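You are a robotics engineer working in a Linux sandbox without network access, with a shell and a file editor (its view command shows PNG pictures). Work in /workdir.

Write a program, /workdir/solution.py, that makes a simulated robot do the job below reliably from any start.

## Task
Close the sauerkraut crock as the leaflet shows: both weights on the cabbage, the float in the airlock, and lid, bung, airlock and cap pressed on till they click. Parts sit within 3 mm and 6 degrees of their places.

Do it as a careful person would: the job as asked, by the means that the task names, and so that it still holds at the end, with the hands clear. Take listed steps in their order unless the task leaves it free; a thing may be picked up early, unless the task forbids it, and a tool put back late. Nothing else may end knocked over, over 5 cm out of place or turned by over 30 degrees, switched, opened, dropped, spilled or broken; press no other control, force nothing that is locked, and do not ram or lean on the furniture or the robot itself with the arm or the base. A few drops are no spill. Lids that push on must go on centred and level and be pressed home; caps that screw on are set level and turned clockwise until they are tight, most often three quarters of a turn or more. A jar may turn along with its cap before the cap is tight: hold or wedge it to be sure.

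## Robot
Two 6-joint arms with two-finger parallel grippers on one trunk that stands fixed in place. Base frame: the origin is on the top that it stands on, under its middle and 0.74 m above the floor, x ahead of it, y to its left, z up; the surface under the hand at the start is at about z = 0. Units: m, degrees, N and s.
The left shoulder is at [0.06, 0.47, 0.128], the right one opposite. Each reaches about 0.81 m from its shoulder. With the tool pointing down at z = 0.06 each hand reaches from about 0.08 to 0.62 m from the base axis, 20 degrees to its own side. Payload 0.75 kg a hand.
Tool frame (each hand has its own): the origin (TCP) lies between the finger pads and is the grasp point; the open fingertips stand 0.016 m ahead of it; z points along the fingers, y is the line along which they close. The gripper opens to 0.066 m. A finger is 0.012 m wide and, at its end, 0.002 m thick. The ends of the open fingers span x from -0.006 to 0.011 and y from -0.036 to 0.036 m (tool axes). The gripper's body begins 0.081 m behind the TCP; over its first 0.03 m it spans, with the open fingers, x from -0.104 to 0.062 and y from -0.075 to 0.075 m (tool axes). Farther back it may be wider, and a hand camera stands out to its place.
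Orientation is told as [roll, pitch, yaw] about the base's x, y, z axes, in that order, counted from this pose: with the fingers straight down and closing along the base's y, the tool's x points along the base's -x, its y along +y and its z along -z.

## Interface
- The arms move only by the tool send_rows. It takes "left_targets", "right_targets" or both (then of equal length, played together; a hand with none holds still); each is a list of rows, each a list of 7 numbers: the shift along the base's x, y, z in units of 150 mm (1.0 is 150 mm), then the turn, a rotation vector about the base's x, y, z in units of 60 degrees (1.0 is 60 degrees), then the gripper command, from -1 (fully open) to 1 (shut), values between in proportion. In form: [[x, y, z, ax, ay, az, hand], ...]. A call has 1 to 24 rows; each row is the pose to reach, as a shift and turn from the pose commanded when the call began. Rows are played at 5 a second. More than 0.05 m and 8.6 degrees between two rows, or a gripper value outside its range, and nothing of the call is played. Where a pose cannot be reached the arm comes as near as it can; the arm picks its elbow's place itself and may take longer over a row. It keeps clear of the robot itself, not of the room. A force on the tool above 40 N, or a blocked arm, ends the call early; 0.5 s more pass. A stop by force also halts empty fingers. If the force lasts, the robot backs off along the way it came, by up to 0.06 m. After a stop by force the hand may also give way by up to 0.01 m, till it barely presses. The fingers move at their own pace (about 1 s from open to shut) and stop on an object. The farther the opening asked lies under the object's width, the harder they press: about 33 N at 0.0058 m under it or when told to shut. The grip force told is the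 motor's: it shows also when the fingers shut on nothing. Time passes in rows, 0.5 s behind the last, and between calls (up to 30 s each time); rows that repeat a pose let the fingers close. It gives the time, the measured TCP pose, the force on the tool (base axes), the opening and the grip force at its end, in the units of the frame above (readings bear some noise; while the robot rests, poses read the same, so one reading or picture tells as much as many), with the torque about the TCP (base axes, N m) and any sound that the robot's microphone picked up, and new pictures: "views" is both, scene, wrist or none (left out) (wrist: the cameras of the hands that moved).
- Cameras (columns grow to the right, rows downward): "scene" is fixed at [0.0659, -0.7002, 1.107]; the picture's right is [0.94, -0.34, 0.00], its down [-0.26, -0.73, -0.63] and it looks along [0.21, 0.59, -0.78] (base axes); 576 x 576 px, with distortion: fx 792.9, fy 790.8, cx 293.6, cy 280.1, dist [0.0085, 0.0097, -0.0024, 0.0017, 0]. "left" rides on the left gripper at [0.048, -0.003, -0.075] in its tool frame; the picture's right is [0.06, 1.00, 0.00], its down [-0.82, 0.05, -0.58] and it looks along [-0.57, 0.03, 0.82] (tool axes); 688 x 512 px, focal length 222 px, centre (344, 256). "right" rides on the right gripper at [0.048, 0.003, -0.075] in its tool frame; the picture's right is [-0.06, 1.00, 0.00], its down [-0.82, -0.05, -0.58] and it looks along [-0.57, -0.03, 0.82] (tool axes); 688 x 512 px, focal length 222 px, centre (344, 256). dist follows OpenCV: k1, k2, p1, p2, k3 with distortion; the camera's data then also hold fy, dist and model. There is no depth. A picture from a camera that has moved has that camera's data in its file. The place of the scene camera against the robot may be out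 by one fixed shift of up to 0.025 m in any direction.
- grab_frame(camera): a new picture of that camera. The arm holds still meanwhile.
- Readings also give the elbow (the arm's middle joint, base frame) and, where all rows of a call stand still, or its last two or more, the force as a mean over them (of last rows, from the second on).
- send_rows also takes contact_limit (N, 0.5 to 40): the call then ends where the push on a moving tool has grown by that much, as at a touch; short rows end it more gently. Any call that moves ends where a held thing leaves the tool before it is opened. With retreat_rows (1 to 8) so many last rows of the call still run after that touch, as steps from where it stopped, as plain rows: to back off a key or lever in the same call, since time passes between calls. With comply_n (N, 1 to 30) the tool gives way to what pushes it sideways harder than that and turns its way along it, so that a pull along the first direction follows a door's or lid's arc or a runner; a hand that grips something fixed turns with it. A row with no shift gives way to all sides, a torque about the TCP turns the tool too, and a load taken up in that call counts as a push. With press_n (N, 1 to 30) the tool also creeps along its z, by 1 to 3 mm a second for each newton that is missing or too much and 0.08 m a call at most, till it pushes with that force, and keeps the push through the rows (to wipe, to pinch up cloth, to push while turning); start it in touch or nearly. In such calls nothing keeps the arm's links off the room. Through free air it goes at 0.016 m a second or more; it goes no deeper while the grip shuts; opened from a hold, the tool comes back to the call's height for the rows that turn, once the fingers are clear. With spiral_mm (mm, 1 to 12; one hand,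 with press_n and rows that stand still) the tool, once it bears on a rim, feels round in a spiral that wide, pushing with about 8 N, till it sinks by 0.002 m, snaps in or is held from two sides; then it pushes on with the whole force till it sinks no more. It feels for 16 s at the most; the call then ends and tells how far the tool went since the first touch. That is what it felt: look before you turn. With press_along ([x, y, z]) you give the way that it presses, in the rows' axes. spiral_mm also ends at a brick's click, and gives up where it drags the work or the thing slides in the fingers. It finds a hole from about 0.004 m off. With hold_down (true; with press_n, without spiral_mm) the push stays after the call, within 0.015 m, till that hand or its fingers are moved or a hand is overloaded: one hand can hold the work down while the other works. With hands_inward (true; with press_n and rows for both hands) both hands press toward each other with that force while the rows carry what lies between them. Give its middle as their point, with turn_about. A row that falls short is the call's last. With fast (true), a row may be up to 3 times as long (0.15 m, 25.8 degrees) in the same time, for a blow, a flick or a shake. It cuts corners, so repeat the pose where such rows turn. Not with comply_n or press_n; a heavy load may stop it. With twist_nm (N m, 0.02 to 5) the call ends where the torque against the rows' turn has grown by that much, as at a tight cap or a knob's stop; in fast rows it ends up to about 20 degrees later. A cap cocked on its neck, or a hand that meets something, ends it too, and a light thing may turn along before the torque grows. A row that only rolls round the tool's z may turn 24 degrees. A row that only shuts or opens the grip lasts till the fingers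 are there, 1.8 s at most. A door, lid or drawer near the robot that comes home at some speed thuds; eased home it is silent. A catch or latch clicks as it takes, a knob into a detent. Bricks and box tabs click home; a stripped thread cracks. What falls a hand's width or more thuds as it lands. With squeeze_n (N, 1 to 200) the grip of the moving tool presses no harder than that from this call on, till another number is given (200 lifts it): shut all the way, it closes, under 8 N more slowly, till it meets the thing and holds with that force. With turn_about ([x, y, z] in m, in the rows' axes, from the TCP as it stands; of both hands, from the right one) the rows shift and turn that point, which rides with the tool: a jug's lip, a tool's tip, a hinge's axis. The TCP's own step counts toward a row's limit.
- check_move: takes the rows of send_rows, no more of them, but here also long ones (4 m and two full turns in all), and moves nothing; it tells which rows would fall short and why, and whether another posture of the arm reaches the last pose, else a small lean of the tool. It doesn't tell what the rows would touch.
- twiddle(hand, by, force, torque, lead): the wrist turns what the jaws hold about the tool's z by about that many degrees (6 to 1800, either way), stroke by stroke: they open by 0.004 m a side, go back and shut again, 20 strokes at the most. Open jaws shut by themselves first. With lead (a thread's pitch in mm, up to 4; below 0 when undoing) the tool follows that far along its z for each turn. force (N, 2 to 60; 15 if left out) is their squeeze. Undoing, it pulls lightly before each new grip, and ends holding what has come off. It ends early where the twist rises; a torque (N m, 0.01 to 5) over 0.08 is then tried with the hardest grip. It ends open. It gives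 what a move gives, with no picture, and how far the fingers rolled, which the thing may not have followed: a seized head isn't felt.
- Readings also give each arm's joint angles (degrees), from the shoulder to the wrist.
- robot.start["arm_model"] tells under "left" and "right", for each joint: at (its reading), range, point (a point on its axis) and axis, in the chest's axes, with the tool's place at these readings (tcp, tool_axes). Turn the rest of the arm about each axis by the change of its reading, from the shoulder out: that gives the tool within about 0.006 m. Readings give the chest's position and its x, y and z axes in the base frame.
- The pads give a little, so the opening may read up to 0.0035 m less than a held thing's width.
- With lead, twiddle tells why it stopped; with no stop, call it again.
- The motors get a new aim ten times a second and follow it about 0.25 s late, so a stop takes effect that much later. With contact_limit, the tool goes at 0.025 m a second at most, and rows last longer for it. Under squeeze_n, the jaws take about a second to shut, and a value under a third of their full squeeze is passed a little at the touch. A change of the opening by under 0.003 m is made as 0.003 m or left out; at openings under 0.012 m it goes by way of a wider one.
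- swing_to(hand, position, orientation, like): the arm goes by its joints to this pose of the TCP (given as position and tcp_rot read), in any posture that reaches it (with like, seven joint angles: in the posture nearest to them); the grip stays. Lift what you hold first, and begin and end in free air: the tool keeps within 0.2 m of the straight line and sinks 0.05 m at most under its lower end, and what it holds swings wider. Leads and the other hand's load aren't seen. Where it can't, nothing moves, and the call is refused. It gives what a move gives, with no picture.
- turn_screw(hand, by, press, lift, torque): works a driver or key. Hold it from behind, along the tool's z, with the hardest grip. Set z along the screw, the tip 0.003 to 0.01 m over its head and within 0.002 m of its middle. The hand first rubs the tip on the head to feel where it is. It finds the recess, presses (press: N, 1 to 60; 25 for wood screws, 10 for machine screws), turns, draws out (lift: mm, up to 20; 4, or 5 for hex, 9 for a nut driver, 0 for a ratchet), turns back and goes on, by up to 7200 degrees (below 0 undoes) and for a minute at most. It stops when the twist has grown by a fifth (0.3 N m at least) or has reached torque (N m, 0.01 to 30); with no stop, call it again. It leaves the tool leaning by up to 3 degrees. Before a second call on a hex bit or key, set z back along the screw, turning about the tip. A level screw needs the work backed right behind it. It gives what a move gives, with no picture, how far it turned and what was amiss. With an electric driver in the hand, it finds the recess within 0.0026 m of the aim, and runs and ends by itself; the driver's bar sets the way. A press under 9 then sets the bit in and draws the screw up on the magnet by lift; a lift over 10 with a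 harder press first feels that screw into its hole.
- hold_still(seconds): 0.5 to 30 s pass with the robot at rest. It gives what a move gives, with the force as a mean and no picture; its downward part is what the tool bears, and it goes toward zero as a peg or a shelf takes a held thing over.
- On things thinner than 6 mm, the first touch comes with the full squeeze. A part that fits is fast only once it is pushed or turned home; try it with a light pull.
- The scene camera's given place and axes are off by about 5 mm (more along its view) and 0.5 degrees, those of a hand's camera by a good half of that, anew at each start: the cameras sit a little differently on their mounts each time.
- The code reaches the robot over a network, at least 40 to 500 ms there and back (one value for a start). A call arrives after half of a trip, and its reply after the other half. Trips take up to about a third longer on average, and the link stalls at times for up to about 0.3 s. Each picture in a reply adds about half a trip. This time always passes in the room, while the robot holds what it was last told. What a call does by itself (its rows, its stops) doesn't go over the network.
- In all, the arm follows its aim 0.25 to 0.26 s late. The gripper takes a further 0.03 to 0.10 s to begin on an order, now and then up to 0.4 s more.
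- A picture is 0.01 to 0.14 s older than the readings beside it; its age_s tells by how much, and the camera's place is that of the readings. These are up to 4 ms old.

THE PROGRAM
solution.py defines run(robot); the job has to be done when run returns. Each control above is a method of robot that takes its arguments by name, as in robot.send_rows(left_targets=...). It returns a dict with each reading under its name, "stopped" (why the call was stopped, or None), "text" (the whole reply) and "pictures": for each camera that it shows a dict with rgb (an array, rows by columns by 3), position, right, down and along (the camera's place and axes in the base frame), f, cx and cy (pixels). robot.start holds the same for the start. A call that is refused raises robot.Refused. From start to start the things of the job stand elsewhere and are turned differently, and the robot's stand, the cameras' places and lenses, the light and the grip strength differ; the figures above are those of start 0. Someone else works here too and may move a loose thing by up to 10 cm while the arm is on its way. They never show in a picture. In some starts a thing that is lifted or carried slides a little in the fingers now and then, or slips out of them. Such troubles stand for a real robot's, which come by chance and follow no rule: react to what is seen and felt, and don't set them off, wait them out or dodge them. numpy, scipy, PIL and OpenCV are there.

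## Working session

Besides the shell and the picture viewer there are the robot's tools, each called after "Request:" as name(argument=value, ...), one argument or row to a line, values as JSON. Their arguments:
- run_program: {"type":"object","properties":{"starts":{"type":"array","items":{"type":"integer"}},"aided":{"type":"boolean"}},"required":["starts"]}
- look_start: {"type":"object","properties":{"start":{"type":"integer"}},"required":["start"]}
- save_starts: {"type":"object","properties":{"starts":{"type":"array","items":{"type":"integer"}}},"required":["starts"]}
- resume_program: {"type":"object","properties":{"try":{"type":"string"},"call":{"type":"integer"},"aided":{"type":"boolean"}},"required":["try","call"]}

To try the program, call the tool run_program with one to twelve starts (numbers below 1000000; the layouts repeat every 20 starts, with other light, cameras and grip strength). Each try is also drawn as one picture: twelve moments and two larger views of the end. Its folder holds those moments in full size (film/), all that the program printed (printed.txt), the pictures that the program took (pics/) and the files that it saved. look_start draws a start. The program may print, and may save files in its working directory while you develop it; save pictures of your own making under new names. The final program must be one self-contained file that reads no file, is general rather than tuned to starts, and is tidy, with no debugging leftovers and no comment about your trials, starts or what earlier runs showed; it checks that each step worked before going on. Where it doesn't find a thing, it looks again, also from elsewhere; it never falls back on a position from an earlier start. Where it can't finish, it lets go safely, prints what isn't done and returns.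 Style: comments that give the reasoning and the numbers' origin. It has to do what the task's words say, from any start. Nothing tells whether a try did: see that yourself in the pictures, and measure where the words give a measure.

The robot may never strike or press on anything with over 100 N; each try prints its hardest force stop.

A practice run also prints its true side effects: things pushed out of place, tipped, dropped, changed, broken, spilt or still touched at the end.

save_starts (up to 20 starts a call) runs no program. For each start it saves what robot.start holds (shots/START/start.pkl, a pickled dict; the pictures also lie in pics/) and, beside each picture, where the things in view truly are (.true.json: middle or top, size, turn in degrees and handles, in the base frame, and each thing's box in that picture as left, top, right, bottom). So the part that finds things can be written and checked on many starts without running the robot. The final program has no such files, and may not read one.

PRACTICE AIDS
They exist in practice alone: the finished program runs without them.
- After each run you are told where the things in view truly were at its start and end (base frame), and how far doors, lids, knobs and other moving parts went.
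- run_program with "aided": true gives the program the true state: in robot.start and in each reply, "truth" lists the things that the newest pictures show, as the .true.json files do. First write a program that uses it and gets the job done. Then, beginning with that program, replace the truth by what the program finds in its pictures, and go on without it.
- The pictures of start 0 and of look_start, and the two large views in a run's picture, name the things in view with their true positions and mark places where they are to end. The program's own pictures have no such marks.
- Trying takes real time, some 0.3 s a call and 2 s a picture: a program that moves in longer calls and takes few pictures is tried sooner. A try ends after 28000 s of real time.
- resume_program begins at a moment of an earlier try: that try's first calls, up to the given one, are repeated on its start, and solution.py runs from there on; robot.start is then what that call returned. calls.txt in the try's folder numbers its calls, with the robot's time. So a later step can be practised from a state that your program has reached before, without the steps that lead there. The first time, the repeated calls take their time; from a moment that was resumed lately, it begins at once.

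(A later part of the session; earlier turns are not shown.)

```bash
cd /workdir/dev; cat src/40_world.py src/50_arm.py
```

```text
# ---------------------------------------------------------------------------
# What is known of the room.  The readings are off by degrees, mostly through
# fixed zero errors of the joints, so these errors and the parts' places are
# solved for together, from all sightings at once.
# ---------------------------------------------------------------------------
# Spreads of an arm's unknowns: six joint zeros, the camera's seat, the shoulder's place.
ARM_SPREAD = np.r_[np.array([0.6, 0.6, 0.6, 3, 3, 3]) * DEG, [1.5 * MM] * 3, [0.4 * DEG] * 3, [2 * MM] * 3]
UNKNOWNS = {"left": np.arange(15), "right": np.arange(15, 30)}
# What that model leaves unexplained in a sighting.
SIGHTING_FLOOR = np.diag(np.repeat([0.3 * MM, 0.1 * DEG], 3) ** 2)
# How far a part may be from where it was found or put: (shifts, turns) along the base's axes.
FOUND = ((0.03, 0.03, 0.3 * MM), (0.2 * DEG, 0.2 * DEG, 20 * DEG))
NUDGED = ((4 * MM, 4 * MM, 0.3 * MM), (0.2 * DEG, 0.2 * DEG, 5 * DEG))
STACKED = ((2 * MM, 2 * MM, 4 * MM), (3 * DEG, 3 * DEG, 4 * DEG))
# Share of a model's edge points that have to lie on edges of the picture.
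GOOD_SUPPORT = 0.6
CELL = 0.01
TABLE = np.stack(np.meshgrid(np.arange(-0.1, 0.9, CELL), np.arange(-0.75, 0.75, CELL), [0.0], indexing="ij"), -1)[:, :, 0]


def convincing(result):
    return result is not None and result.seen > 12 and result.support > GOOD_SUPPORT


class Part:
    """A thing of the job, with the sightings of it since it last moved."""

    def __init__(self, shape, pose, spread):
        self.shape = shape
        self.clicked = False
        self.restart(pose, spread)

    def restart(self, pose, spread):
        self.pose = self.anchor = pose
        self.level = spread is not STACKED  # whether it is known to lie flat
        self.prior = belief(pose, shift(self.middle), *spread)
        self.sightings = []

    @property
    def middle(self):
        return carry(self.pose, self.shape.middle)


class World:
    def __init__(self):
        self.parts = []
        self.past = []  # earlier places of parts, whose sightings still calibrate the arms
        self.errors = np.zeros(30)
        self.covariance = np.diag(np.tile(ARM_SPREAD, 2) ** 2)
        self.seat = dict(CAMERA_MOUNT)  # each camera against its own fingers
        self.seat_support = dict.fromkeys(SIDES, 0.0)
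        self.tints = {side: [] for side in SIDES}
        self.bare = np.zeros(TABLE.shape[:2], bool)
        self.watched = self.bare.copy()
        self.room = np.ones(self.bare.shape)

    def flange(self, side, q):
        errors = self.errors[UNKNOWNS[side]]
        return shift(errors[12:]) @ forward(side, q + errors[:6])

    def camera(self, side, q):
        return self.flange(side, q) @ from_twist(self.errors[UNKNOWNS[side]][6:12]) @ self.seat[side]

    def tool(self, side, q):
        """Where the fingers' frame truly is at these readings."""
        return self.camera(side, q) @ inv(self.seat[side])

    def joints(self, side, tool):
        """The readings at which the fingers' frame is at these poses, and the arm's span there."""
        errors = self.errors[UNKNOWNS[side]]
        q, span = inverse(side, shift(-errors[12:]) @ tool @ inv(from_twist(errors[6:12])), FULL_REACH - 0.009)
        return q - errors[:6], span

    def balls(self, side, q, gap):
        return arm_balls(side, q + self.errors[UNKNOWNS[side]][:6], gap)

    def levers(self, side, q, pose):
        """How each of the arm's unknowns moves what it sees at this pose, in that pose's axes."""
        point, flange = pose[..., :3, 3], self.flange(side, q)
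        axes = flange[..., :3, :3]
        swung = np.cross(axes, (point - flange[..., :3, 3])[..., None], axis=-2)
        joints = jacobian(side, q + self.errors[UNKNOWNS[side]][:6], point)
        shifts = np.concatenate([joints[..., :3, :], axes, swung, np.eye(3) + 0 * axes], -1)
        turns = np.concatenate([joints[..., 3:, :], 0 * axes, axes, 0 * axes], -1)
        back = np.swapaxes(pose[..., :3, :3], -1, -2)
        return np.concatenate([back @ shifts, back @ turns], -2)

    def solve(self):
        """Least squares over all sightings, with less and less weight on those that disagree."""
        parts = self.parts + self.past
        own = 30 + np.arange(6 * len(parts)).reshape(-1, 6)
        for tolerance in (1e5, 1e3, 100, 25, 25):
            normal = np.zeros((30 + own.size,) * 2)
            gradient = np.r_[self.errors / np.tile(ARM_SPREAD, 2) ** 2, np.zeros(own.size)]
            normal[:30, :30] = np.diag(np.tile(ARM_SPREAD, 2) ** -2)
            for part, index in zip(parts, own):
                normal[np.ix_(index, index)] = part.prior
                gradient[index] = part.prior @ to_twist(inv(part.anchor) @ part.pose)
            for side in SIDES:
                records = [(index, part.pose, *sighting[1:]) for part, index in zip(parts, own)
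                           for sighting in part.sightings if sighting[0] == side]
                if not records:
                    continue
                index, pose, q, seen, weight = map(np.array, zip(*records))
                miss = to_twist(inv(pose) @ self.camera(side, q) @ seen)
                weight = weight / (1 + np.einsum("ni,nij,nj->n", miss, weight, miss) / tolerance)[:, None, None]
                rows = np.zeros((len(miss), 6, len(gradient)))
                rows[:, :, UNKNOWNS[side]] = self.levers(side, q, pose)
                rows[np.arange(len(miss))[:, None], np.arange(6), index] = -1
                weighted = (weight @ rows).reshape(-1, len(gradient))
                normal += rows.reshape(weighted.shape).T @ weighted
                gradient += weighted.T @ miss.ravel()
            self.covariance = inv(normal)
            step = -self.covariance @ gradient
            self.errors += step[:30]
            for part, index in zip(parts, own):
                part.pose = part.pose @ from_twist(step[index])

    def doubt(self, side, q, part):
        """Covariance of where the part should appear to this camera, in the part's axes."""
        index = np.r_[UNKNOWNS[side], 30 + 6 * self.parts.index(part) + np.arange(6)]
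        rows = np.c_[self.levers(side, q, part.pose), -np.eye(6)]
        return rows @ self.covariance[np.ix_(index, index)] @ rows.T

    def add(self, part):
        self.parts.append(part)
        self.solve()
        return part

    def move(self, part, pose, spread):
        if len(part.sightings) > 1:
            self.past.append(copy.copy(part))
        part.restart(pose, spread)
        self.solve()

    def remove(self, part):
        """The part is in a hand now, or gone."""
        self.past.append(copy.copy(part))
        self.parts.remove(part)
        self.solve()

    def record(self, view, part, result):
        weight = np.linalg.solve(np.eye(6) + result.information @ SIGHTING_FLOOR, result.information)
        part.sightings.append((view.side, view.q, inv(view.pose) @ result.unbiased, weight))

    def aim(self, view):
        view.pose, view.tool = self.camera(view.side, view.q), self.tool(view.side, view.q)
        if self.tints[view.side]:
            view.tint = np.median(self.tints[view.side], axis=0)

    def find_fingers(self, view):
        """Seat the camera against the open fingers; it may be off by up to 9 mm, most along its view."""
        self.aim(view)
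        guesses = view.pose @ inv(CAMERA_MOUNT[view.side]) @ shift(
            np.array(list(itertools.product((-4, 0, 4), (-4, 0, 4), (-7, -2, 2, 7)))) * MM)
        results = [fit(view, Fingers(view.gap), guess, belief(guess, guess, 4 * MM, 0.3 * DEG), None, slide=8)
                   for guess in guesses]
        best = max(filter(None, results), key=lambda result: result.support, default=None)
        if best and best.support > max(0.8, self.seat_support[view.side]):
            self.seat[view.side], self.seat_support[view.side] = inv(best.pose) @ view.pose, best.support
        self.aim(view)

    def learn_tint(self, view):
        """The table's colour: the commonest one in the space that the arms work in."""
        pixels, depth = view.project(TABLE[20:65, 25:125].reshape(-1, 3))
        pixels = pixels[(depth > 0) & ~view.sample(view.masked, pixels, True)]
        shades = view.shades[tuple(np.rint(pixels).astype(int).T[::-1])]
        if len(shades) > 300:
            tint = np.median(shades, axis=0)
            for _ in range(4):
                tint = np.average(shades, 0, np.exp(-norm((shades - tint) / [0.03, 0.05, 0.4], axis=1) ** 2) + 1e-9)
            self.tints[view.side].append(tint)

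    def things(self, view, but=None):
        """All that may hide a part in this view, as (shape, pose)."""
        return [(part.shape, part.pose) for part in self.parts if part is not but] + view.carried

    def track(self, view, part, spread=None):
        """Fit a part where it is believed to be, or within a further spread of that; None if it isn't there."""
        doubt = self.doubt(view.side, view.q, part) + 6 * SIGHTING_FLOOR
        if spread:
            doubt += inv(belief(part.pose, shift(part.middle), *spread))
        slide = 2.5 * np.sqrt(np.linalg.eigvalsh(doubt[:3, :3])[-1]) * view.focal / norm(part.middle - view.pose[:3, 3])
        result = fit(view, part.shape, part.pose, inv(doubt), self.things(view, but=part), np.clip(slide, 3, 25))
        return result if convincing(result) else None

    def update(self, view, parts):
        """Record those of the parts that show where they are believed to be, and return their fits."""
        results = {part: self.track(view, part) for part in parts}
        for part, result in results.items():
            if result:
                self.record(view, part, result)
        self.solve()
        self.aim(view)
        return results

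    def check_stem(self, views, part):
        """But for its stem a lying airlock looks the same either way round.  Returns whether it had to be turned."""
        barrel = shift(Z * CUP.tubes[0, 2:].mean())
        turned = part.pose @ barrel @ turn(0, np.pi) @ inv(barrel)
        wrong = sum(stem_evidence(view, turned) - stem_evidence(view, part.pose) for view in views) > 3
        if wrong:
            part.restart(turned, NUDGED)
            self.solve()
        return wrong

    def discover(self, views, shape, rests, but=None):
        """Places where these views show such a part, other than the known ones; the best attested first.

        Each is a list of (merit, view, Fit), again the best first."""
        finds = []
        for view in views:
            self.aim(view)
            tilt = np.sqrt(np.trace(self.covariance[np.ix_(*[UNKNOWNS[view.side][3:5]] * 2)]))
            slack = 2 * MM + 0.2 * tilt, 0.5 * DEG + tilt
            finds += [(merit, view, result) for merit, result in detect(view, shape, rests, self.things(view, but), slack)]
        places = []
        for find in sorted(finds, key=lambda each: -each[0]):
            middle = carry(find[2].pose, shape.middle)
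            if any(part is not but and part.shape.distance(carry(inv(part.pose), middle)) < 0.005
                   and part.shape in (shape, CROCK) and norm(part.middle - middle) < 0.04 for part in self.parts):
                continue
            for place in places:
                if norm(carry(place[0][2].pose, shape.middle) - middle) < 0.02 + 0.4 * shape.radius:
                    place.append(find)
                    break
            else:
                places.append([find])
        # A merit of 2 is a perfect match; look-alikes get about 1.3.
        return sorted(places, key=lambda place: -sum(max(merit - 1.3, 0.01) ** 2 for merit, _, _ in place))

    def map_table(self, view):
        """Note which cells show bare table.  room is the distance to the nearest that never did."""
        pixels, depth = view.project(TABLE)
        covered = view.masked.copy()
        for shape, pose in self.things(view):
            covered |= view.silhouette(shape.pieces, pose)
        covered = cv2.dilate(covered.astype(np.uint8), np.ones((9, 9))) > 0
        # Closing the mask takes out the grain and the joints between the planks.
        table = cv2.morphologyEx(view.coloured("table").astype(np.uint8), cv2.MORPH_CLOSE, np.ones((5, 5)))
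        table = cv2.morphologyEx(table, cv2.MORPH_OPEN, np.ones((9, 9))) > 0
        watched = (depth > 0.05) & ~view.sample(covered, pixels, True)
        self.watched |= watched
        self.bare |= watched & view.sample(table, pixels, False)
        taken = ndimage.binary_opening(self.watched & ~self.bare, np.ones((2, 2)))
        if taken.any():
            self.room = (ndimage.distance_transform_edt(~taken) - ndimage.distance_transform_edt(taken)) * CELL

    def room_at(self, points):
        index = np.moveaxis((points - TABLE[0, 0])[..., :2] / CELL, -1, 0)
        return ndimage.map_coordinates(self.room, index, order=1, mode="nearest")


# ---------------------------------------------------------------------------
# Moving.
# ---------------------------------------------------------------------------
class Setback(Exception):
    """A step went wrong in a way that another attempt may mend."""


# Friction lets each joint rest this far behind its aim (measured from the readings
# after moves either way).  Leading the aim by as much lands the tool where it is wanted.
DEAD_BAND = np.array([0.28, 0.42, 0.48, 0.06, 0.06, 0.06]) * DEG
# The longest row: a little under the interface's 0.05 m and 8.6 degrees.
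ROW = np.array([0.042, 7.2 * DEG])
ROW_UNITS = np.repeat([0.15, 60 * DEG], 3)
# The robot leaves its motors' aims alone for changes under about a millimetre;
# a brief roll of the wrist makes it work them out afresh.
FLICK = np.eye(6)[5] * 1.5 * DEG
# N m for each radian that a joint is held back from its aim, from the torque readings under a push.
STIFFNESS = np.array([60, 230, 250, 22, 80, 12])


def length_of(twist):
    """How far a twist shifts, and how far it turns."""
    return np.stack([norm(twist[..., :3], axis=-1), norm(twist[..., 3:], axis=-1)], -1)


def densely(path, step):
    """Joint angles along straight legs through the path, at most a step apart."""
    legs = [np.linspace(start, end, 2 + int(abs(end - start).max() / step))[1:] for start, end in zip(path, path[1:])]
    return np.vstack([path[0], *legs])


class Arm:
    def __init__(self, robot, world, side):
        self.robot, self.world, self.side = robot, world, side
        self.offsets = []  # of the camera's reading from the tool's, which has a small fixed error
        self.read(robot.start)
        self.aim = self.q  # the joint angles that the motors are aiming at
        self.grip = -1.0
        self.load = None  # the part in the fingers
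        self.in_hand = None  # its pose in the tool frame
        self.clicks = 0

    def read(self, reply):
        turned = Rotation.from_euler("xyz", reply[self.side + "_tcp_rot"], degrees=True).as_matrix()
        self.reading = axes_pose(turned, reply[self.side + "_position"]) @ TOOL_DOWN
        offset = np.median(self.offsets, axis=0) if self.offsets else np.zeros(6)
        self.q = inverse(self.side, nudged(self.reading, offset))[0]
        self.gap = reply[self.side + "_finger_gap"]
        self.force = np.array(reply[self.side + "_force"])

    @property
    def tool(self):
        return self.world.tool(self.side, self.q)

    def send(self, aims, **options):
        """Play joint aims as rows.  Returns why the robot stopped early, if it did."""
        for first in range(0, len(aims), 24):
            batch = np.array(aims[first:first + 24])
            rows = between(forward(self.side, self.aim), forward(self.side, batch)) / ROW_UNITS
            rows = np.c_[rows, np.full(len(rows), self.grip)]
            reply = self.robot.send_rows(**{self.side + "_targets": rows.tolist()}, views="none", **options)
            self.read(reply)
            self.clicks += "snap" in reply["text"] or "click" in reply["text"]
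            stopped = reply["stopped"] or ("out of reach" in reply["text"] and "out of reach")
            # After a stop the robot counts from where the tool is.
            self.aim = self.q if stopped else batch[-1]
            if stopped:
                return stopped
        return None

    def follow(self, path, pace=1.0, rest=1):
        """Move along a path of joint angles, easing in and out, at this share of the top speed."""
        path = densely([self.q, *path], 0.25 * DEG)
        leads = [np.clip(self.aim - self.q, -DEAD_BAND, DEAD_BAND)]
        for step in np.diff(path, axis=0):
            leads.append(np.clip(leads[-1] + 5 * step, -DEAD_BAND, DEAD_BAND))
        aims = np.vstack([self.aim, (path + leads)[1:]])
        poses = forward(self.side, aims)
        progress = np.r_[0, np.cumsum((length_of(between(poses[:-1], poses[1:])) / ROW).max(1) + 1e-9)]
        share = np.linspace(0, 1, 2 + int(1.5 * progress[-1] / pace))[1:]
        marks = np.r_[3 * share**2 - 2 * share**3, np.ones(rest)] * progress[-1]
        stopped = self.send(np.stack([np.interp(marks, progress, joint) for joint in aims.T], 1))
        if stopped:
            raise Setback(f"the {self.side} arm was stopped: {stopped}")

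    def reckon_sag(self):
        """In free air, a lag beyond the dead band is sag; the next moves allow for it."""
        self.aim = self.q + np.clip(self.aim - self.q, -DEAD_BAND, DEAD_BAND)

    def line_to(self, tool):
        """Joint angles along the straight way to a pose."""
        step = between(self.tool, tool)
        shares = np.linspace(0, 1, 2 + int((length_of(step) / [0.01, 3 * DEG]).max()))[1:]
        return list(np.clip(self.world.joints(self.side, nudged(self.tool, np.outer(shares, step)))[0],
                            Q_LOW - 5 * DEG, Q_HIGH + 3 * DEG))

    def glide(self, tool, pace=0.3):
        """Move straight to a pose through free air; it lands within some millimetres."""
        self.follow(self.line_to(tool), pace)
        if length_of(between(self.tool, tool))[0] > 0.02:
            raise Setback(f"the {self.side} hand met something on its way")
        self.reckon_sag()

    def levers(self, spot):
        return jacobian(self.side, self.q + self.world.errors[UNKNOWNS[self.side]][:6], carry(self.tool, spot))

    def lower(self, tool, spot, within=0.9 * MM, step=6 * MM):
        """Come down to a pose in short steps, with a spot of the tool frame kept right over its place.

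        The three big joints stick by millimetres whenever they turn back, so they only carry
        the hand down, and the wrist, which runs freely, mends the small sideways misses.
        It ends early where the hand stays behind its aim.  Returns how high the spot still is."""
        behind, sideways = 0.0, [0, 1, 5]
        for _ in range(6 + int(length_of(between(self.tool, tool))[0] / step)):
            height = carry(self.tool, spot)[2]
            miss = between(self.tool @ shift(spot), tool @ shift(spot))
            aside = norm(miss[:2])
            if (aside < within and miss[2] > -MM) or behind > 8 * MM:
                break
            if (aside > 6 * MM or norm(miss[3:5]) > 3 * DEG) and not behind > 3 * MM:
                self.glide(raised(tool, max(-miss[2], 0)))
                continue
            drop = 0 if aside > within + 1.5 * MM else np.clip(-miss[2], 0, step)
            change = np.linalg.solve(self.levers(spot), -drop * np.eye(6)[2])
            change[3:] += np.linalg.solve(self.levers(spot)[sideways, 3:], 0.65 * miss[sideways])
            aim = self.aim + change * min(1, 4 * DEG / abs(change).max())
            if self.send([aim + FLICK, aim, aim]):
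                break
            behind = max(0, behind + drop - (height - carry(self.tool, spot)[2]))
        return carry(self.tool, spot)[2] - carry(tool, spot)[2]

    def press(self, spot, travel):
        """Push straight down at a spot, harder and harder, until something clicks.  Returns whether it did.

        Each joint's aim runs ahead by just what makes it bear its share, so the hand neither
        tips nor pushes sideways.  The push ends if the spot sinks by more than this travel."""
        clicks, start, height = self.clicks, self.aim, carry(self.tool, spot)[2]
        down = np.linalg.solve(self.levers(spot), -np.eye(6)[2])
        per_newton = -self.levers(spot)[2] / STIFFNESS
        stopped, sunk = None, 0.0
        for force in np.arange(5, 60, 4):
            aim = start + sunk * down + force * per_newton
            stopped = self.send([(self.aim + aim) / 2, aim, aim])
            sunk = np.clip(height - carry(self.tool, spot)[2], sunk, sunk + 6 * MM)
            if stopped or self.clicks > clicks or sunk > travel:
                break
        if not stopped:
            self.send(np.linspace(self.aim, start + sunk * down, 6)[1:])
        return self.clicks > clicks

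    def set_gap(self, gap):
        """Open or shut the fingers to this gap (0 grips with the full force)."""
        self.grip = float(np.clip(1 - 2 * gap / OPEN_GAP, -1, 1))
        self.send([self.aim] * 3)
```

```bash
cd /workdir/dev; cat src/60_plan.py
```

```text
# ---------------------------------------------------------------------------
# Planning: which hand takes a part how, and by which way it gets there.
# ---------------------------------------------------------------------------
# The spot on the pads that bears on a part, and how far the pads' corners reach beyond it.
PAD = FINGER_MIDDLE + Z * 0.012
PAD_AHEAD, PAD_ASIDE = FINGER_TIP - PAD[2], 5.5 * MM
# For each part: the width that is gripped, the height down to which the fingertips may
# go (2 to 3 mm above what lies below them), and the gap to come with.
Hold = namedtuple("Hold", "width lowest opening")
HOLDS = {WEIGHT: Hold(12 * MM, 17.5 * MM, 36 * MM), LID: Hold(46 * MM, 22.5 * MM, OPEN_GAP),
         BUNG: Hold(36 * MM, 16 * MM, 60 * MM), CUP: Hold(37 * MM, 46 * MM, 60 * MM),
         FLOAT: Hold(23 * MM, 22 * MM, 50 * MM), CAP: Hold(44 * MM, 3 * MM, OPEN_GAP)}
SPINS = turn(2, np.arange(-180, 180, 10) * DEG)
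HOVER = 0.05
RELEASE = 0.01  # how much wider than the part the fingers open to let it go
# The arms' stands reach this far to the sides; beyond them there may be a wall.
SIDE_ROOM = 0.6
# The mast between the arms, as (x, y, z, radius).
MAST = np.array([(-0.2 * z, 0, z, 0.05) for z in np.arange(0, 0.5, 0.04)])
FINGER_BALLS, HAND_BALLS = 12, len(hand_balls(0))

Plan = namedtuple("Plan", "cost part arm grasp goal")


def spins_of(shape):
    return SPINS if shape.round else np.eye(4)[None]


def grasps_for(shape):
    """Tool poses in the part's frame, at every lean about the line on which the fingers close."""
    leans = (np.arange(-50, 51, 10) if shape in (WEIGHT, LID) else np.arange(-180, 180, 7.5)) * DEG
    heights = HOLDS[shape].lowest + PAD_AHEAD * abs(np.cos(leans)) + PAD_ASIDE * abs(np.sin(leans))
    poses = aimed(np.outer(heights, Z) + shape.middle * Y, 0, leans) @ shift(-PAD)
    if shape.round:
        return poses
    return np.vstack([poses, shift(shape.middle) @ turn(2, np.pi) @ shift(-shape.middle) @ poses])


GRASPS = {shape: grasps_for(shape) for shape in LOOSE}


class Planner:
    def __init__(self, world, arms):
        self.world, self.arms = world, arms

    def other(self, arm):
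        return self.arms[1 - self.arms.index(arm)]

    def parked(self, arm):
        """Out at the arm's own side, high enough to be over everything, looking across the table."""
        out = np.sign(SHOULDER[arm.side][1])
        return self.world.joints(arm.side, aimed([0.32, out * 0.45, 0.29], -out * 70 * DEG, 0))[0]

    def room_for(self, points, but=()):
        """Distance from points to the table and to all that stands on it.

        What stands on the unknown patches is taken to be 3 cm high at their edge and to
        rise from there as steeply as the leaflet does."""
        aside = self.world.room_at(points)
        room = np.minimum(points[..., 2], np.maximum(aside, (points[..., 2] - 0.03 + 2 * aside) / np.sqrt(5)))
        for part in self.world.parts:
            if part not in but:
                room = np.minimum(room, part.shape.distance(carry(inv(part.pose), points)))
        return room

    def clearance(self, arm, q, gap, other_q, but=()):
        """The least room around the arm.  All but the fingers' ends count as 5 mm thicker."""
        centres, radii = self.world.balls(arm.side, q, gap)
        radii = radii + 5 * MM * (np.arange(len(radii)) >= FINGER_BALLS)
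        room = SIDE_ROOM + 5 * MM - abs(centres[..., 1])
        room[..., :HAND_BALLS] = np.minimum(room[..., :HAND_BALLS], self.room_for(centres[..., :HAND_BALLS, :], but))
        others, sizes = self.world.balls(self.other(arm).side, other_q, OPEN_GAP)
        for centre, size in zip(np.vstack([others[FINGER_BALLS:], MAST[:, :3]]), np.r_[sizes[FINGER_BALLS:], MAST[:, 3]]):
            room = np.minimum(room, norm(centres - centre, axis=-1) - size)
        return (room - radii).min(-1)

    def effort(self, arm, tools, gap, but=()):
        """How awkward it is to come down to these tool poses; infinite where it can't be done."""
        q, span = self.world.joints(arm.side, np.stack([tools, raised(tools, HOVER)]))
        spare = np.minimum(q - Q_LOW, Q_HIGH - q).min((0, -1))
        stretch = FULL_REACH - span.max(0)
        # Jaws that aren't level would meet a lying part one before the other.
        askew, lean = tools[..., 2, 1], lean_of(tools @ TOOL_DOWN)
        possible = (spare > 0) & (stretch > 0.01) & (abs(askew) < 0.3) & (lean < 100 * DEG)
        room = np.full(possible.shape, -1.0)
        room[possible] = self.clearance(arm, q[:, possible], gap, self.parked(self.other(arm)), but).min(0)
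        # The forearm's roll is the softest joint, so the tool should lean in the arm's plane.
        cost = (0.02 / np.maximum(stretch, 0.01) + np.exp(-spare / (5 * DEG)) + 3 * np.sin(q[0, ..., 3]) ** 2
                + 0.05 * q[0, ..., 5] ** 2 + lean**2 + 200 * askew**2 + 3 * np.exp(-np.maximum(room, 0) / 0.004))
        return np.where(room > 0, cost, np.inf)

    def efforts(self, part, pose, gap):
        """The effort for each arm, each turn about a round part's axis and each grasp, with the part at a pose."""
        tools = pose @ spins_of(part.shape)[:, None] @ GRASPS[part.shape]
        return np.array([self.effort(arm, tools, gap, [part]) for arm in self.arms])

    def plans(self, part, goals):
        """For each goal, the best plan to take the part there."""
        hold, plans = HOLDS[part.shape], []
        taking = self.efforts(part, part.pose, hold.opening)
        for goal in goals:
            costs = taking.min(1) + self.efforts(part, goal, hold.width + RELEASE).min(1)
            arm, grasp = np.unravel_index(costs.argmin(), costs.shape)
            spin = spins_of(part.shape)[taking[arm, :, grasp].argmin()]
            plans.append(Plan(costs.min(), part, self.arms[arm], spin @ GRASPS[part.shape][grasp], goal))
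        return plans

    def spare_places(self, part):
        """Poses in which the part could be laid on bare table, with room for the fingers around it."""
        spots = TABLE[::7, ::7][self.world.bare[::7, ::7]]
        spots = spots[(spots[:, 0] > 0.15) & (spots[:, 0] < 0.55) & (abs(spots[:, 1]) < 0.45)]
        room = self.world.room_at(spots)
        for other in self.world.parts:
            if other is not part:
                room = np.minimum(room, norm((spots - other.middle)[:, :2], axis=1) - other.shape.radius)
        spots = spots[np.argsort(-room)[:max(3, np.count_nonzero(room > max(part.shape.radius, 0.04) + 0.04))]][:24]
        rests = RESTS[part.shape][:1] + [rest for rest in RESTS[part.shape][1:] if lies(rest) and upturned(part.pose)]
        return np.array([shift(spot) @ spin @ rest for rest in rests for spot in spots
                         for spin in (SPINS[::4] if lies(rest) or not part.shape.round else SPINS[:1])])

    def relay(self, part, goals):
        """The plan to lay the part where it is best taken anew, for one of the goals; its cost is that of both ways."""
        hold, places = HOLDS[part.shape], self.spare_places(part)
        taking = self.efforts(part, part.pose, hold.opening).min(1)
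        putting = np.min([self.efforts(part, goal, hold.width + RELEASE).min(1) for goal in goals], axis=0)
        stopping = np.array([self.efforts(part, place, hold.opening).min(1) for place in places])
        costs = (taking + stopping).min((1, 2)) + (stopping + putting).min((1, 2))
        return self.plans(part, [places[costs.argmin()]])[0]._replace(cost=costs.min())

    def route(self, arm, end):
        """Joint angles for a way up, across and down: the lowest with room to spare."""
        ends = np.array([arm.q, end])
        tools = self.world.tool(arm.side, ends)
        far = norm(tools[0, :3, 3] - tools[1, :3, 3]) > 0.08
        best = None
        for height in ([] if far else [0.0]) + [0.17, 0.21, 0.25, 0.29, 0.33]:
            tops = shift(np.outer(np.maximum(height - tools[:, 2, 3], 0), Z)) @ tools
            path = [ends[0], *np.clip(self.world.joints(arm.side, tops)[0], Q_LOW, Q_HIGH), ends[1]]
            q = densely(path, 2 * DEG)
            room = self.clearance(arm, q, arm.gap, self.other(arm).q)
            along = self.world.tool(arm.side, q)
            if arm.load:
                outline = carry(along @ arm.in_hand, np.vstack(arm.load.shape.pieces)[::3])
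                room = np.minimum(room, self.room_for(outline).min(-1))
            # Near its ends the way can't have more room than they have.
            gone = norm(along[:, None, :3, 3] - tools[:, :3, 3], axis=-1)
            shortfall = (np.minimum(0.03, (room[[0, -1]] + 0.25 * gone).min(1)) - room).max()
            if best is None or shortfall < best[0] - 2 * MM:
                best = shortfall, room.min(), path
            if shortfall < 3 * MM:
                break
        return best[2][1:]
```

```bash
cd /workdir/dev; cat src/70_job.py; cat w_log.py
```

```text
# ---------------------------------------------------------------------------
# The job.
# ---------------------------------------------------------------------------
# The leaflet's order: each part, what it goes on, the height of that one's mouth, how far below
# the mouth the part's lower end comes to sit, and whether it has to be pressed till it clicks.
Step = namedtuple("Step", "shape support mouth depth clicks")
STEPS = [Step(WEIGHT, CROCK, RIM, RIM - CABBAGE, False), Step(WEIGHT, CROCK, RIM, RIM - CABBAGE, False),
         Step(LID, CROCK, RIM, 8 * MM, True), Step(BUNG, LID, 36 * MM, 14 * MM, True),
         Step(CUP, BUNG, 26 * MM, 22 * MM, True), Step(FLOAT, CUP, 77 * MM, 52 * MM, False),
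         Step(CAP, CUP, 77 * MM, 13 * MM, True)]
# Poses of the left hand for a look round, as (x, y, z, heading, lean); the right hand's
# are their mirror images.  They cover the table and turn every wrist joint.
SURVEY = [(0.25, 0.22, 0.28, -15, 12), (0.38, 0.2, 0.27, -125, 0), (0.22, 0.1, 0.28, 35, -10),
          (0.36, 0.22, 0.27, 110, 8), (0.34, 0.3, 0.28, -95, 20)]
# A plan that costs more than this has the arm at a limit or the hand close to something.
AWKWARD = 10


class Missing(Setback):
    """A part isn't where it was."""

    def __init__(self, part):
        super().__init__(f"the {part.shape.name} isn't where it was")
        self.part = part


class Job:
    def __init__(self, robot):
        self.robot = robot
        self.world = World()
        self.arms = [Arm(robot, self.world, side) for side in SIDES]
        self.planner = Planner(self.world, self.arms)
        self.stack = []  # the crock and what has been fitted to it

    # -- looking ------------------------------------------------------------

    def view_of(self, arm, picture):
        view = View(arm.side, picture, arm.gap)
        arm.q = view.q
        arm.offsets.append(between(arm.reading, view.read_tool))
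        if self.world.seat_support[arm.side] < 0.95 and arm.grip == -1 and not arm.load:
            self.world.find_fingers(view)
        self.world.aim(view)
        other = self.planner.other(arm)
        view.mask_robot(*self.world.balls(other.side, other.q, other.gap))
        view.carried = [(each.load.shape, each.tool @ each.in_hand) for each in self.arms if each.load]
        return view

    def picture(self, arm):
        return self.view_of(arm, self.robot.grab_frame(camera=arm.side)["pictures"][arm.side])

    def pictures_from(self, arm, poses):
        self.park(self.planner.other(arm))
        views = []
        for pose in poses:
            while self.planner.room_for(pose[None, :3, 3])[0] < HOVER:
                pose = raised(pose, 0.01)
            self.go_to(arm, pose)
            views.append(self.picture(arm))
        return views

    def look_round(self, arm):
        """Pictures of the whole table; the arm ends parked."""
        out = np.sign(SHOULDER[arm.side][1])
        views = self.pictures_from(arm, [aimed([x, out * y, z], out * heading * DEG, lean * DEG)
                                         for x, y, z, heading, lean in SURVEY])
        self.park(arm)
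        return views + [self.picture(arm)]

    def look_over(self, arm, place):
        """Pictures of a place and its surroundings, with the fingers hiding a different side in each."""
        way = (place - SHOULDER[arm.side])[:2]
        position = np.r_[SHOULDER[arm.side][:2] + way * np.clip(norm(way), 0.25, 0.44) / norm(way), 0.27]
        pose = aimed(position, np.arctan2(way[1], way[0]), np.clip(2 * (norm(way) - 0.4), 0, 0.5))
        return self.pictures_from(arm, pose @ turn(2, np.array([-50, 50]) * DEG))

    def survey(self):
        """Find the parts, calibrate both arms on them and map the rest of the table."""
        world = self.world
        views = [self.view_of(arm, self.robot.start["pictures"][arm.side]) for arm in self.arms]
        for arm in self.arms:
            self.park(arm)
        for arm in self.arms:
            views += self.look_round(arm)
        for view in views:
            world.learn_tint(view)
        # The big parts come first: with the arms calibrated on them the small ones are told more surely.
        for shape in (CROCK, LID, WEIGHT, WEIGHT, CAP, BUNG, FLOAT, CUP):
            for place in world.discover(views, shape, RESTS[shape][:1])[:1]:
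                part = world.add(Part(shape, levelled(shape, place[0][2].pose), FOUND))
                for _, view, result in place if shape in (CROCK, LID) else place[:1]:
                    world.record(view, part, result)
                world.solve()
                if shape is CUP:
                    world.check_stem(views, part)
        # Now that all is known roughly, each sighting is made again from a close guess.
        for view in views:
            world.aim(view)
            for part in world.parts:
                part.sightings = [sighting for sighting in part.sightings if sighting[1] is not view.q]
            world.update(view, world.parts)
        for view in views:
            world.aim(view)
            world.map_table(view)
        self.stack = [part for part in world.parts if part.shape is CROCK]

    def search(self, shape, near):
        """Find a part afresh: around the given place first, then all over the table."""
        world, views = self.world, []
        arms = sorted(self.arms, key=lambda arm: norm(near - SHOULDER[arm.side]))
        for thorough, arm in itertools.product((False, True), arms):
            views += self.look_round(arm) if thorough else self.look_over(arm, near)
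            for place in world.discover(views, shape, RESTS[shape])[:1]:
                merit, view, result = place[0]
                if merit > 1.5:
                    part = world.add(Part(shape, levelled(shape, result.pose), FOUND))
                    if shape is CUP and lies(part.pose):
                        world.check_stem(views, part)
                    for view in views:
                        world.aim(view)
                        world.update(view, [part])
                    return part
        raise Setback(f"the {shape.name} is nowhere to be seen")

    def refit_load(self, arm, view):
        """See how the part lies in the fingers now: it may have slid or swung between the pads."""
        if arm.gap < HOLDS[arm.load.shape].width / 2:
            raise Setback(f"the {arm.load.shape.name} slipped out of the fingers")
        shape, guess = arm.load.shape, view.tool @ arm.in_hand
        results = []
        for slide, shifts, turns in ((4, (1, 0.5, 1), (0.7, 1.5, 0.7)), (20, (5, 1, 5), (3, 10, 5))):
            prior = belief(guess, view.tool @ shift(PAD), np.array(shifts) * MM, np.array(turns) * DEG)
            results.append(fit(view, shape, guess, prior, [], slide))
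        near, far = (result.support if result else 0 for result in results)
        if max(near, far) < 0.4:
            raise Setback(f"the {shape.name} doesn't show in the fingers")
        best = results[int(far > near + 0.03)]
        arm.in_hand = inv(view.tool) @ best.pose
        view.carried = [(shape, best.pose)]
        return best

    def look(self, arm, *wanted):
        """Take a picture and bring everything in it up to date.  The wanted parts have to show."""
        world, view = self.world, self.picture(arm)
        if arm.load:
            self.refit_load(arm, view)
        for part in wanted:
            spread = NUDGED if part.level else STACKED
            here, nearby = world.track(view, part), world.track(view, part, spread)
            if nearby and nearby.support > (here.support + 0.08 if here else 0):
                slid = shift((carry(nearby.pose, part.shape.middle) - part.middle) * [1, 1, 0])
                turned = turn(2, yaw_of(nearby.pose) - yaw_of(part.pose))
                pose = slid @ shift(part.middle) @ turned @ shift(-part.middle) @ part.anchor
                world.move(part, pose if part.level else nearby.pose, spread)
        results = world.update(view, world.parts)
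        for part in wanted:
            if not results[part]:
                raise Missing(part)
        return view

    # -- moving -------------------------------------------------------------

    def travel(self, arm, q):
        arm.follow(self.planner.route(arm, q), pace=0.8 if arm.load else 1.0, rest=2)
        arm.reckon_sag()

    def go_to(self, arm, tool):
        self.park(self.planner.other(arm))
        self.travel(arm, np.clip(self.world.joints(arm.side, tool)[0], Q_LOW, Q_HIGH))

    def park(self, arm):
        if abs(arm.q - self.planner.parked(arm)).max() > 6 * DEG:
            self.travel(arm, self.planner.parked(arm))

    # -- handling -----------------------------------------------------------

    def take(self, plan):
        arm, part, hold = plan.arm, plan.part, HOLDS[plan.part.shape]
        arm.set_gap(hold.opening)
        self.go_to(arm, raised(part.pose @ plan.grasp, HOVER))
        view = self.look(arm, part)
        if part.shape is CUP and lies(part.pose) and self.world.check_stem([view], part):
            raise Setback("the airlock lies the other way round")
        arm.glide(raised(part.pose @ plan.grasp, HOVER / 2))
        self.look(arm, part)
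        if arm.lower(part.pose @ plan.grasp, PAD, step=9 * MM) > 3 * MM:
            raise Setback(f"the fingers met something beside the {part.shape.name}")
        arm.set_gap(0)
        if not 0.65 * hold.width < arm.gap < hold.width + 5 * MM:
            raise Missing(part)
        arm.load, arm.in_hand = part, inv(arm.tool) @ part.pose
        self.world.remove(part)
        self.look(arm)
        arm.glide(raised(arm.tool, HOVER))

    def best_goal(self, arm, goals):
        """Of these poses for the load, and their turns about its axis, the one that the arm reaches best."""
        goals = (np.asarray(goals)[:, None] @ spins_of(arm.load.shape)).reshape(-1, 4, 4)
        costs = self.planner.effort(arm, goals @ inv(arm.in_hand), arm.gap + RELEASE)
        if not np.isfinite(costs.min()):
            raise Setback(f"the {arm.load.shape.name} can't be put there as it is held")
        return goals[costs.argmin()]

    def let_go(self, arm, pose, spread):
        """Open the fingers, rise, and see that the part has stayed."""
        part, arm.load = arm.load, None
        part.restart(pose, spread)
        self.world.add(part)
        arm.set_gap(min(HOLDS[part.shape].width + RELEASE, OPEN_GAP))
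        arm.glide(raised(arm.tool, 0.035))
        arm.set_gap(HOLDS[part.shape].opening)
        self.look(arm, part)

    def set_aside(self, arm, places):
        goal = self.best_goal(arm, places)
        self.go_to(arm, raised(goal, 0.03) @ inv(arm.in_hand))
        self.look(arm)
        arm.lower(goal @ inv(arm.in_hand), carry(arm.in_hand, arm.load.shape.middle), within=3 * MM, step=8 * MM)
        self.let_go(arm, levelled(arm.load.shape, arm.tool @ arm.in_hand), NUDGED)

    # -- the leaflet's steps --------------------------------------------------

    def support_of(self, step):
        return next(part for part in self.stack if part.shape is step.support)

    def seat_of(self, step):
        """Where the step's part belongs: upright, under the middle of its support's mouth."""
        return shift(carry(self.support_of(step).pose, Z * step.mouth) - Z * step.depth)

    def goals_for(self, step):
        """The first weight may be turned any way; the second has to face it."""
        if step.shape is not WEIGHT:
            return [self.seat_of(step)]
        if self.stack[-1].shape is WEIGHT:
            return [self.seat_of(step) @ turn(2, yaw_of(self.stack[-1].pose) + np.pi)]
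        return self.seat_of(step) @ SPINS

    def loose(self, shape):
        return [part for part in self.world.parts if part.shape is shape and part not in self.stack]

    def plan_for(self, step):
        goals = self.goals_for(step)
        options = [self.planner.plans(part, goals) for part in self.loose(step.shape)]
        if len(options) == 2:
            # The turn of the first weight has to suit the second too.
            costs = np.minimum([[plan.cost for plan in plans] for plans in options], 2 * AWKWARD)
            totals = 1.01 * costs + np.roll(costs[::-1], len(goals) // 2, axis=1)
            return sum(options, [])[totals.argmin()]
        return min(options[0], key=lambda plan: plan.cost)

    def insert(self, arm, step, goals):
        """Bring the load over its seat, lower it in and, if it is a push fit, press it home."""
        part, support = arm.load, self.support_of(step)
        yaw = yaw_of(self.best_goal(arm, goals))

        def over(height, inset=0.0):
            return self.seat_of(step) @ turn(2, yaw) @ shift([0, -inset, height]) @ inv(arm.in_hand)

        # A weight passes the rim a little towards the crock's middle, where it has room to spare.
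        inset = 2 * MM if step.shape is WEIGHT else 0
        wanted = [support]
        if step.shape is LID:
            # The lid hides the crock once it is over it, so the last look at the crock is from beside it.
            sideways = over(0)[:3, 1] * np.sign(over(0)[:3, 1] @ (arm.tool - over(0))[:3, 3])
            self.go_to(arm, shift(0.16 * sideways) @ over(HOVER))
            self.look(arm, wanted.pop())
        self.go_to(arm, over(step.depth + 0.03, inset))
        self.look(arm, *wanted)
        arm.lower(over(step.depth + 5 * MM, inset), arm.in_hand[:3, 3], step=9 * MM)
        self.look(arm, *wanted)
        if step.shape is WEIGHT:
            arm.lower(over(step.depth - 0.012, inset), arm.in_hand[:3, 3])
        # The fingers don't fit into the airlock: they let the float go just over its rim.
        last = step.depth + 2 * MM - HOLDS[FLOAT].lowest if step.shape is FLOAT else 0
        short = arm.lower(over(last), arm.in_hand[:3, 3])
        if short > min(step.depth - 3 * MM, 0.012):
            raise Setback(f"the {step.shape.name} caught on the edge of the {step.support.name}")
        if step.clicks:
            part.clicked = arm.press(PAD, short + 8 * MM)
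            if not part.clicked:
                raise Setback(f"the {step.shape.name} didn't click")
        self.let_go(arm, self.seat_of(step) @ turn(2, yaw), STACKED)

    def sits(self, part, step):
        """Whether the part is in its place: the task's 3 mm and 6 degrees, less a margin."""
        misses = [length_of(between(part.pose, goal @ spin)) for goal in self.goals_for(step)
                  for spin in [turn(2, yaw_of(part.pose) - yaw_of(goal))
                               if part.shape.round or self.stack[-1].shape is CROCK else np.eye(4)]]
        return part.clicked or (not step.clicks and (misses[0] < [2.5 * MM, 5 * DEG]).all())

    def attempt(self, step):
        """One go at a step, from whatever state things are in."""
        arm = next((arm for arm in self.arms if arm.load), None)
        goals = self.goals_for(step)
        if not arm:
            if not self.loose(step.shape):
                self.search(step.shape, self.stack[0].middle)
            for part in self.loose(step.shape):
                if self.sits(part, step):
                    self.stack.append(part)
                    return
            plan = self.plan_for(step)
            if plan.cost > AWKWARD:
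                relay = self.planner.relay(plan.part, goals)
                if relay.cost < plan.cost:
                    self.take(relay)
                    self.look(relay.arm)
                    self.set_aside(relay.arm, [relay.goal])
                    return
            if not np.isfinite(plan.cost):
                raise Setback(f"neither hand can take the {step.shape.name} to its place")
            self.take(plan)
            arm, goals = plan.arm, [plan.goal]
        self.look(arm)
        self.insert(arm, step, goals)

    def recover(self, setback):
        """Get the hands clear of what went wrong, and find again what is missing."""
        for arm in self.arms:
            if arm.load and arm.gap < HOLDS[arm.load.shape].width / 2:
                shape, near, arm.load = arm.load.shape, arm.tool[:3, 3], None
                arm.set_gap(OPEN_GAP)
                self.search(shape, near)
            if not arm.load and arm.grip == 1:
                arm.set_gap(OPEN_GAP)
            if abs(arm.q - self.planner.parked(arm)).max() > 6 * DEG:
                arm.reckon_sag()
                arm.follow(arm.line_to(raised(arm.tool, 0.03)), pace=0.3)
                arm.reckon_sag()
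        if isinstance(setback, Missing) and setback.part not in self.stack:
            self.world.remove(setback.part)
            self.search(setback.part.shape, setback.part.middle)

    def work(self):
        self.survey()
        while len(self.stack) <= len(STEPS):
            done = len(self.stack)
            for _ in range(8):
                try:
                    self.attempt(STEPS[done - 1])
                except Setback as setback:
                    print(setback)
                    self.recover(setback)
                if len(self.stack) > done:
                    break
            else:
                raise Setback(f"the {STEPS[done - 1].shape.name} wouldn't go in")
        for arm in self.arms:
            self.park(arm)


def run(robot):
    Job(robot).work()

import pickle, time, traceback
np.set_printoptions(precision=1,suppress=True,linewidth=200)
NM={CROCK:'sauerkraut crock',WEIGHT:'crock weight',LID:'crock lid',BUNG:'rubber bung',CUP:'airlock cup',FLOAT:'airlock float',CAP:'airlock cap'}
def centre(shape,pose): return carry(pose,[0,.0315,.0153]) if shape is WEIGHT else carry(pose,shape.middle)
class Rec:
    def __init__(s,robot):
        s.r=robot;s.start=robot.start;s.Refused=robot.Refused;s.log=[];s.truth=[];s.last=robot.start;s.rec('start',{},robot.start)
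    def rec(s,name,kw,rep):
        d={k:v for k,v in rep.items() if k!='pictures'}
        d['pictures']={c:dict(p) for c,p in rep.get('pictures',{}).items()}
        for c,p in d['pictures'].items(): p['rgb']=cv2.imencode('.png',np.ascontiguousarray(p['rgb'][...,::-1]),[cv2.IMWRITE_PNG_COMPRESSION,1])[1]
        s.log.append((name,kw,d))
        if 'time_s' in rep: s.last=rep
        if rep.get('truth') and d['pictures']:
            names={t['name'] for t in rep['truth']};s.truth=rep['truth']+[t for t in s.truth if t['name'] not in names]
        ex=[l for l in rep['text'].split('\n') if name!='grab_frame' and name!='start' and not l.startswith(('left_','right_','time_s','chest','left joints','right joints','truth'))]
        if ex or rep.get('stopped'): print(f'  [{len(s.log)-1}] {name}:',rep.get('stopped'),ex)
    def __getattr__(s,name):
        def f(**kw):
            rep=getattr(s.r,name)(**kw);s.rec(name,kw,rep);return rep
        return f
    def err(s,shape,pose):
        c=centre(shape,pose);T=[t for t in s.truth if t['name']==NM[shape]]
        if not T: return ''
        t=min(T,key=lambda t:norm(c-t['centre']));return f"err{(c-t['centre'])*1e3} tilt {lean_of(pose)/DEG:.1f}/{t['tilt']}"
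    def save(s): pickle.dump(s.log,open('log.pkl','wb'))
def fmt(tw): return f'{tw[:3]*1e3}mm {tw[3:]/DEG}deg'
_look=Job.look
def look(self,arm,*wanted):
    before=arm.in_hand;R=self.robot
    try: return _look(self,arm,*wanted)
    finally:
        s=f'[{len(R.log)-1}] t{R.last["time_s"]:.0f} look {arm.side[0]} gap {arm.gap*1e3:.1f}'
        for p in wanted: s+=f' | {p.shape.name} {R.err(p.shape,p.pose)} sup {LAST.get(p) and round(LAST[p].support,2)}'
        if arm.load: s+=f' | held {arm.load.shape.name} {R.err(arm.load.shape,arm.tool@arm.in_hand)} sup {self._sup:.2f} slid {fmt(to_twist(inv(before)@arm.in_hand))}'
        print(s)
Job.look=look
LAST={}
_take=Job.take
def take(self,plan):
    print('== take',plan.part.shape.name,plan.arm.side,round(plan.cost,1),'lean',round(lean_of(plan.part.pose@plan.grasp@TOOL_DOWN)/DEG),'at',np.round(plan.part.middle*1e3),'to',np.round(plan.goal[:3,3]*1e3));_take(self,plan)
Job.take=take
_sits=Job.sits
def sits(self,part,step):
    r=_sits(self,part,step)
    if part.pose[2,3]>.05: print('   sits',part.shape.name,r,fmt(between(self.seat_of(step),part.pose)))
    return r
Job.sits=sits
_refit=Job.refit_load
def refit(self,arm,view):
    self._sup=0;r=_refit(self,arm,view);self._sup=r.support;return r
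Job.refit_load=refit
_glide=Arm.glide
def glide(self,tool,*a,**k):
    _glide(self,tool,*a,**k)
    if norm(between(tool,self.tool)[:3])>.008: print(f'   glide miss {fmt(between(tool,self.tool))} F{self.force}')
Arm.glide=glide
_lower=Arm.lower
def lower(self,tool,spot,*a,**k):
    n=len(self.robot.log);tr=[];_s=self.send
    def send(*aa,**kk):
        r=_s(*aa,**kk);tr.append(between(tool@shift(spot),self.tool@shift(spot))[:3]*1e3);return r
    self.send=send;m0=between(tool@shift(spot),self.tool@shift(spot))
    try: r=_lower(self,tool,spot,*a,**k)
    finally: del self.send
    print(f'   lower {r*1e3:.1f} from {m0[:3]*1e3} via',*tr,f'ang {between(tool,self.tool)[3:]/DEG} F{self.force}');return r
Arm.lower=lower
_press=Arm.press
def press(self,spot,*a,**k):
    t0=self.tool@shift(spot);_s=self.send
    def send(*aa,**kk):
        r=_s(*aa,**kk);print(f'     press {fmt(between(t0,self.tool@shift(spot)))} F{self.force} gap {self.gap*1e3:.1f}');return r
    self.send=send
    try: return _press(self,spot,*a,**k)
    finally: del self.send
Arm.press=press
def report(job):
    for p in job.world.parts: print('  ',p.shape.name,np.round(p.middle*1e3),len(p.sightings),job.robot.err(p.shape,p.pose))
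    e=job.world.errors;sd=np.sqrt(np.diag(job.world.covariance))
    for s in SIDES:
        i=UNKNOWNS[s];print('  ',s,'dq',np.round(e[i][:6]/DEG,2).tolist(),'sd',np.round(sd[i][:6]/DEG,2).tolist(),'mount',fmt(e[i][6:12]),'base',e[i][12:]*1e3,round(job.world.seat_support[s],2))
STATES={}
_update=World.update
def update(self,view,parts):
    r=_update(self,view,parts);LAST.update(r)
    if hasattr(view,'call'): STATES[view.call]=dict(side=view.side,pose=view.pose,tool=view.tool,gap=view.gap,masked=np.packbits(view.masked),things=[(p.shape.name,p.pose,r.get(p) and (r[p].support,r[p].seen)) for p in self.parts],carried=[(s.name,p) for s,p in view.carried])
    return r
World.update=update
_view_of=Job.view_of
def view_of(self,arm,picture):
    v=_view_of(self,arm,picture);v.call=(len(self.robot.log)-1,arm.side);return v
Job.view_of=view_of
_save=Rec.save
def save(s): _save(s);pickle.dump(STATES,open('states.pkl','wb'))
Rec.save=save

_survey=Job.survey
def survey(self):
    t=time.process_time();_survey(self);print('survey cpu',round(time.process_time()-t),self.robot.last['time_s']);report(self)
Job.survey=survey
_search=Job.search
def search(self,*a,**k):
    n=len(self.robot.log);p=_search(self,*a,**k);print(f'   found [{n}..{len(self.robot.log)-1}]',p.shape.name,np.round(p.middle*1e3),self.robot.err(p.shape,p.pose));return p
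Job.search=search
_run=run
def run(robot):
    R=Rec(robot)
    try: _run(R);print('END cpu',round(time.process_time()))
    except Exception: print(traceback.format_exc())
    finally: R.save()
```

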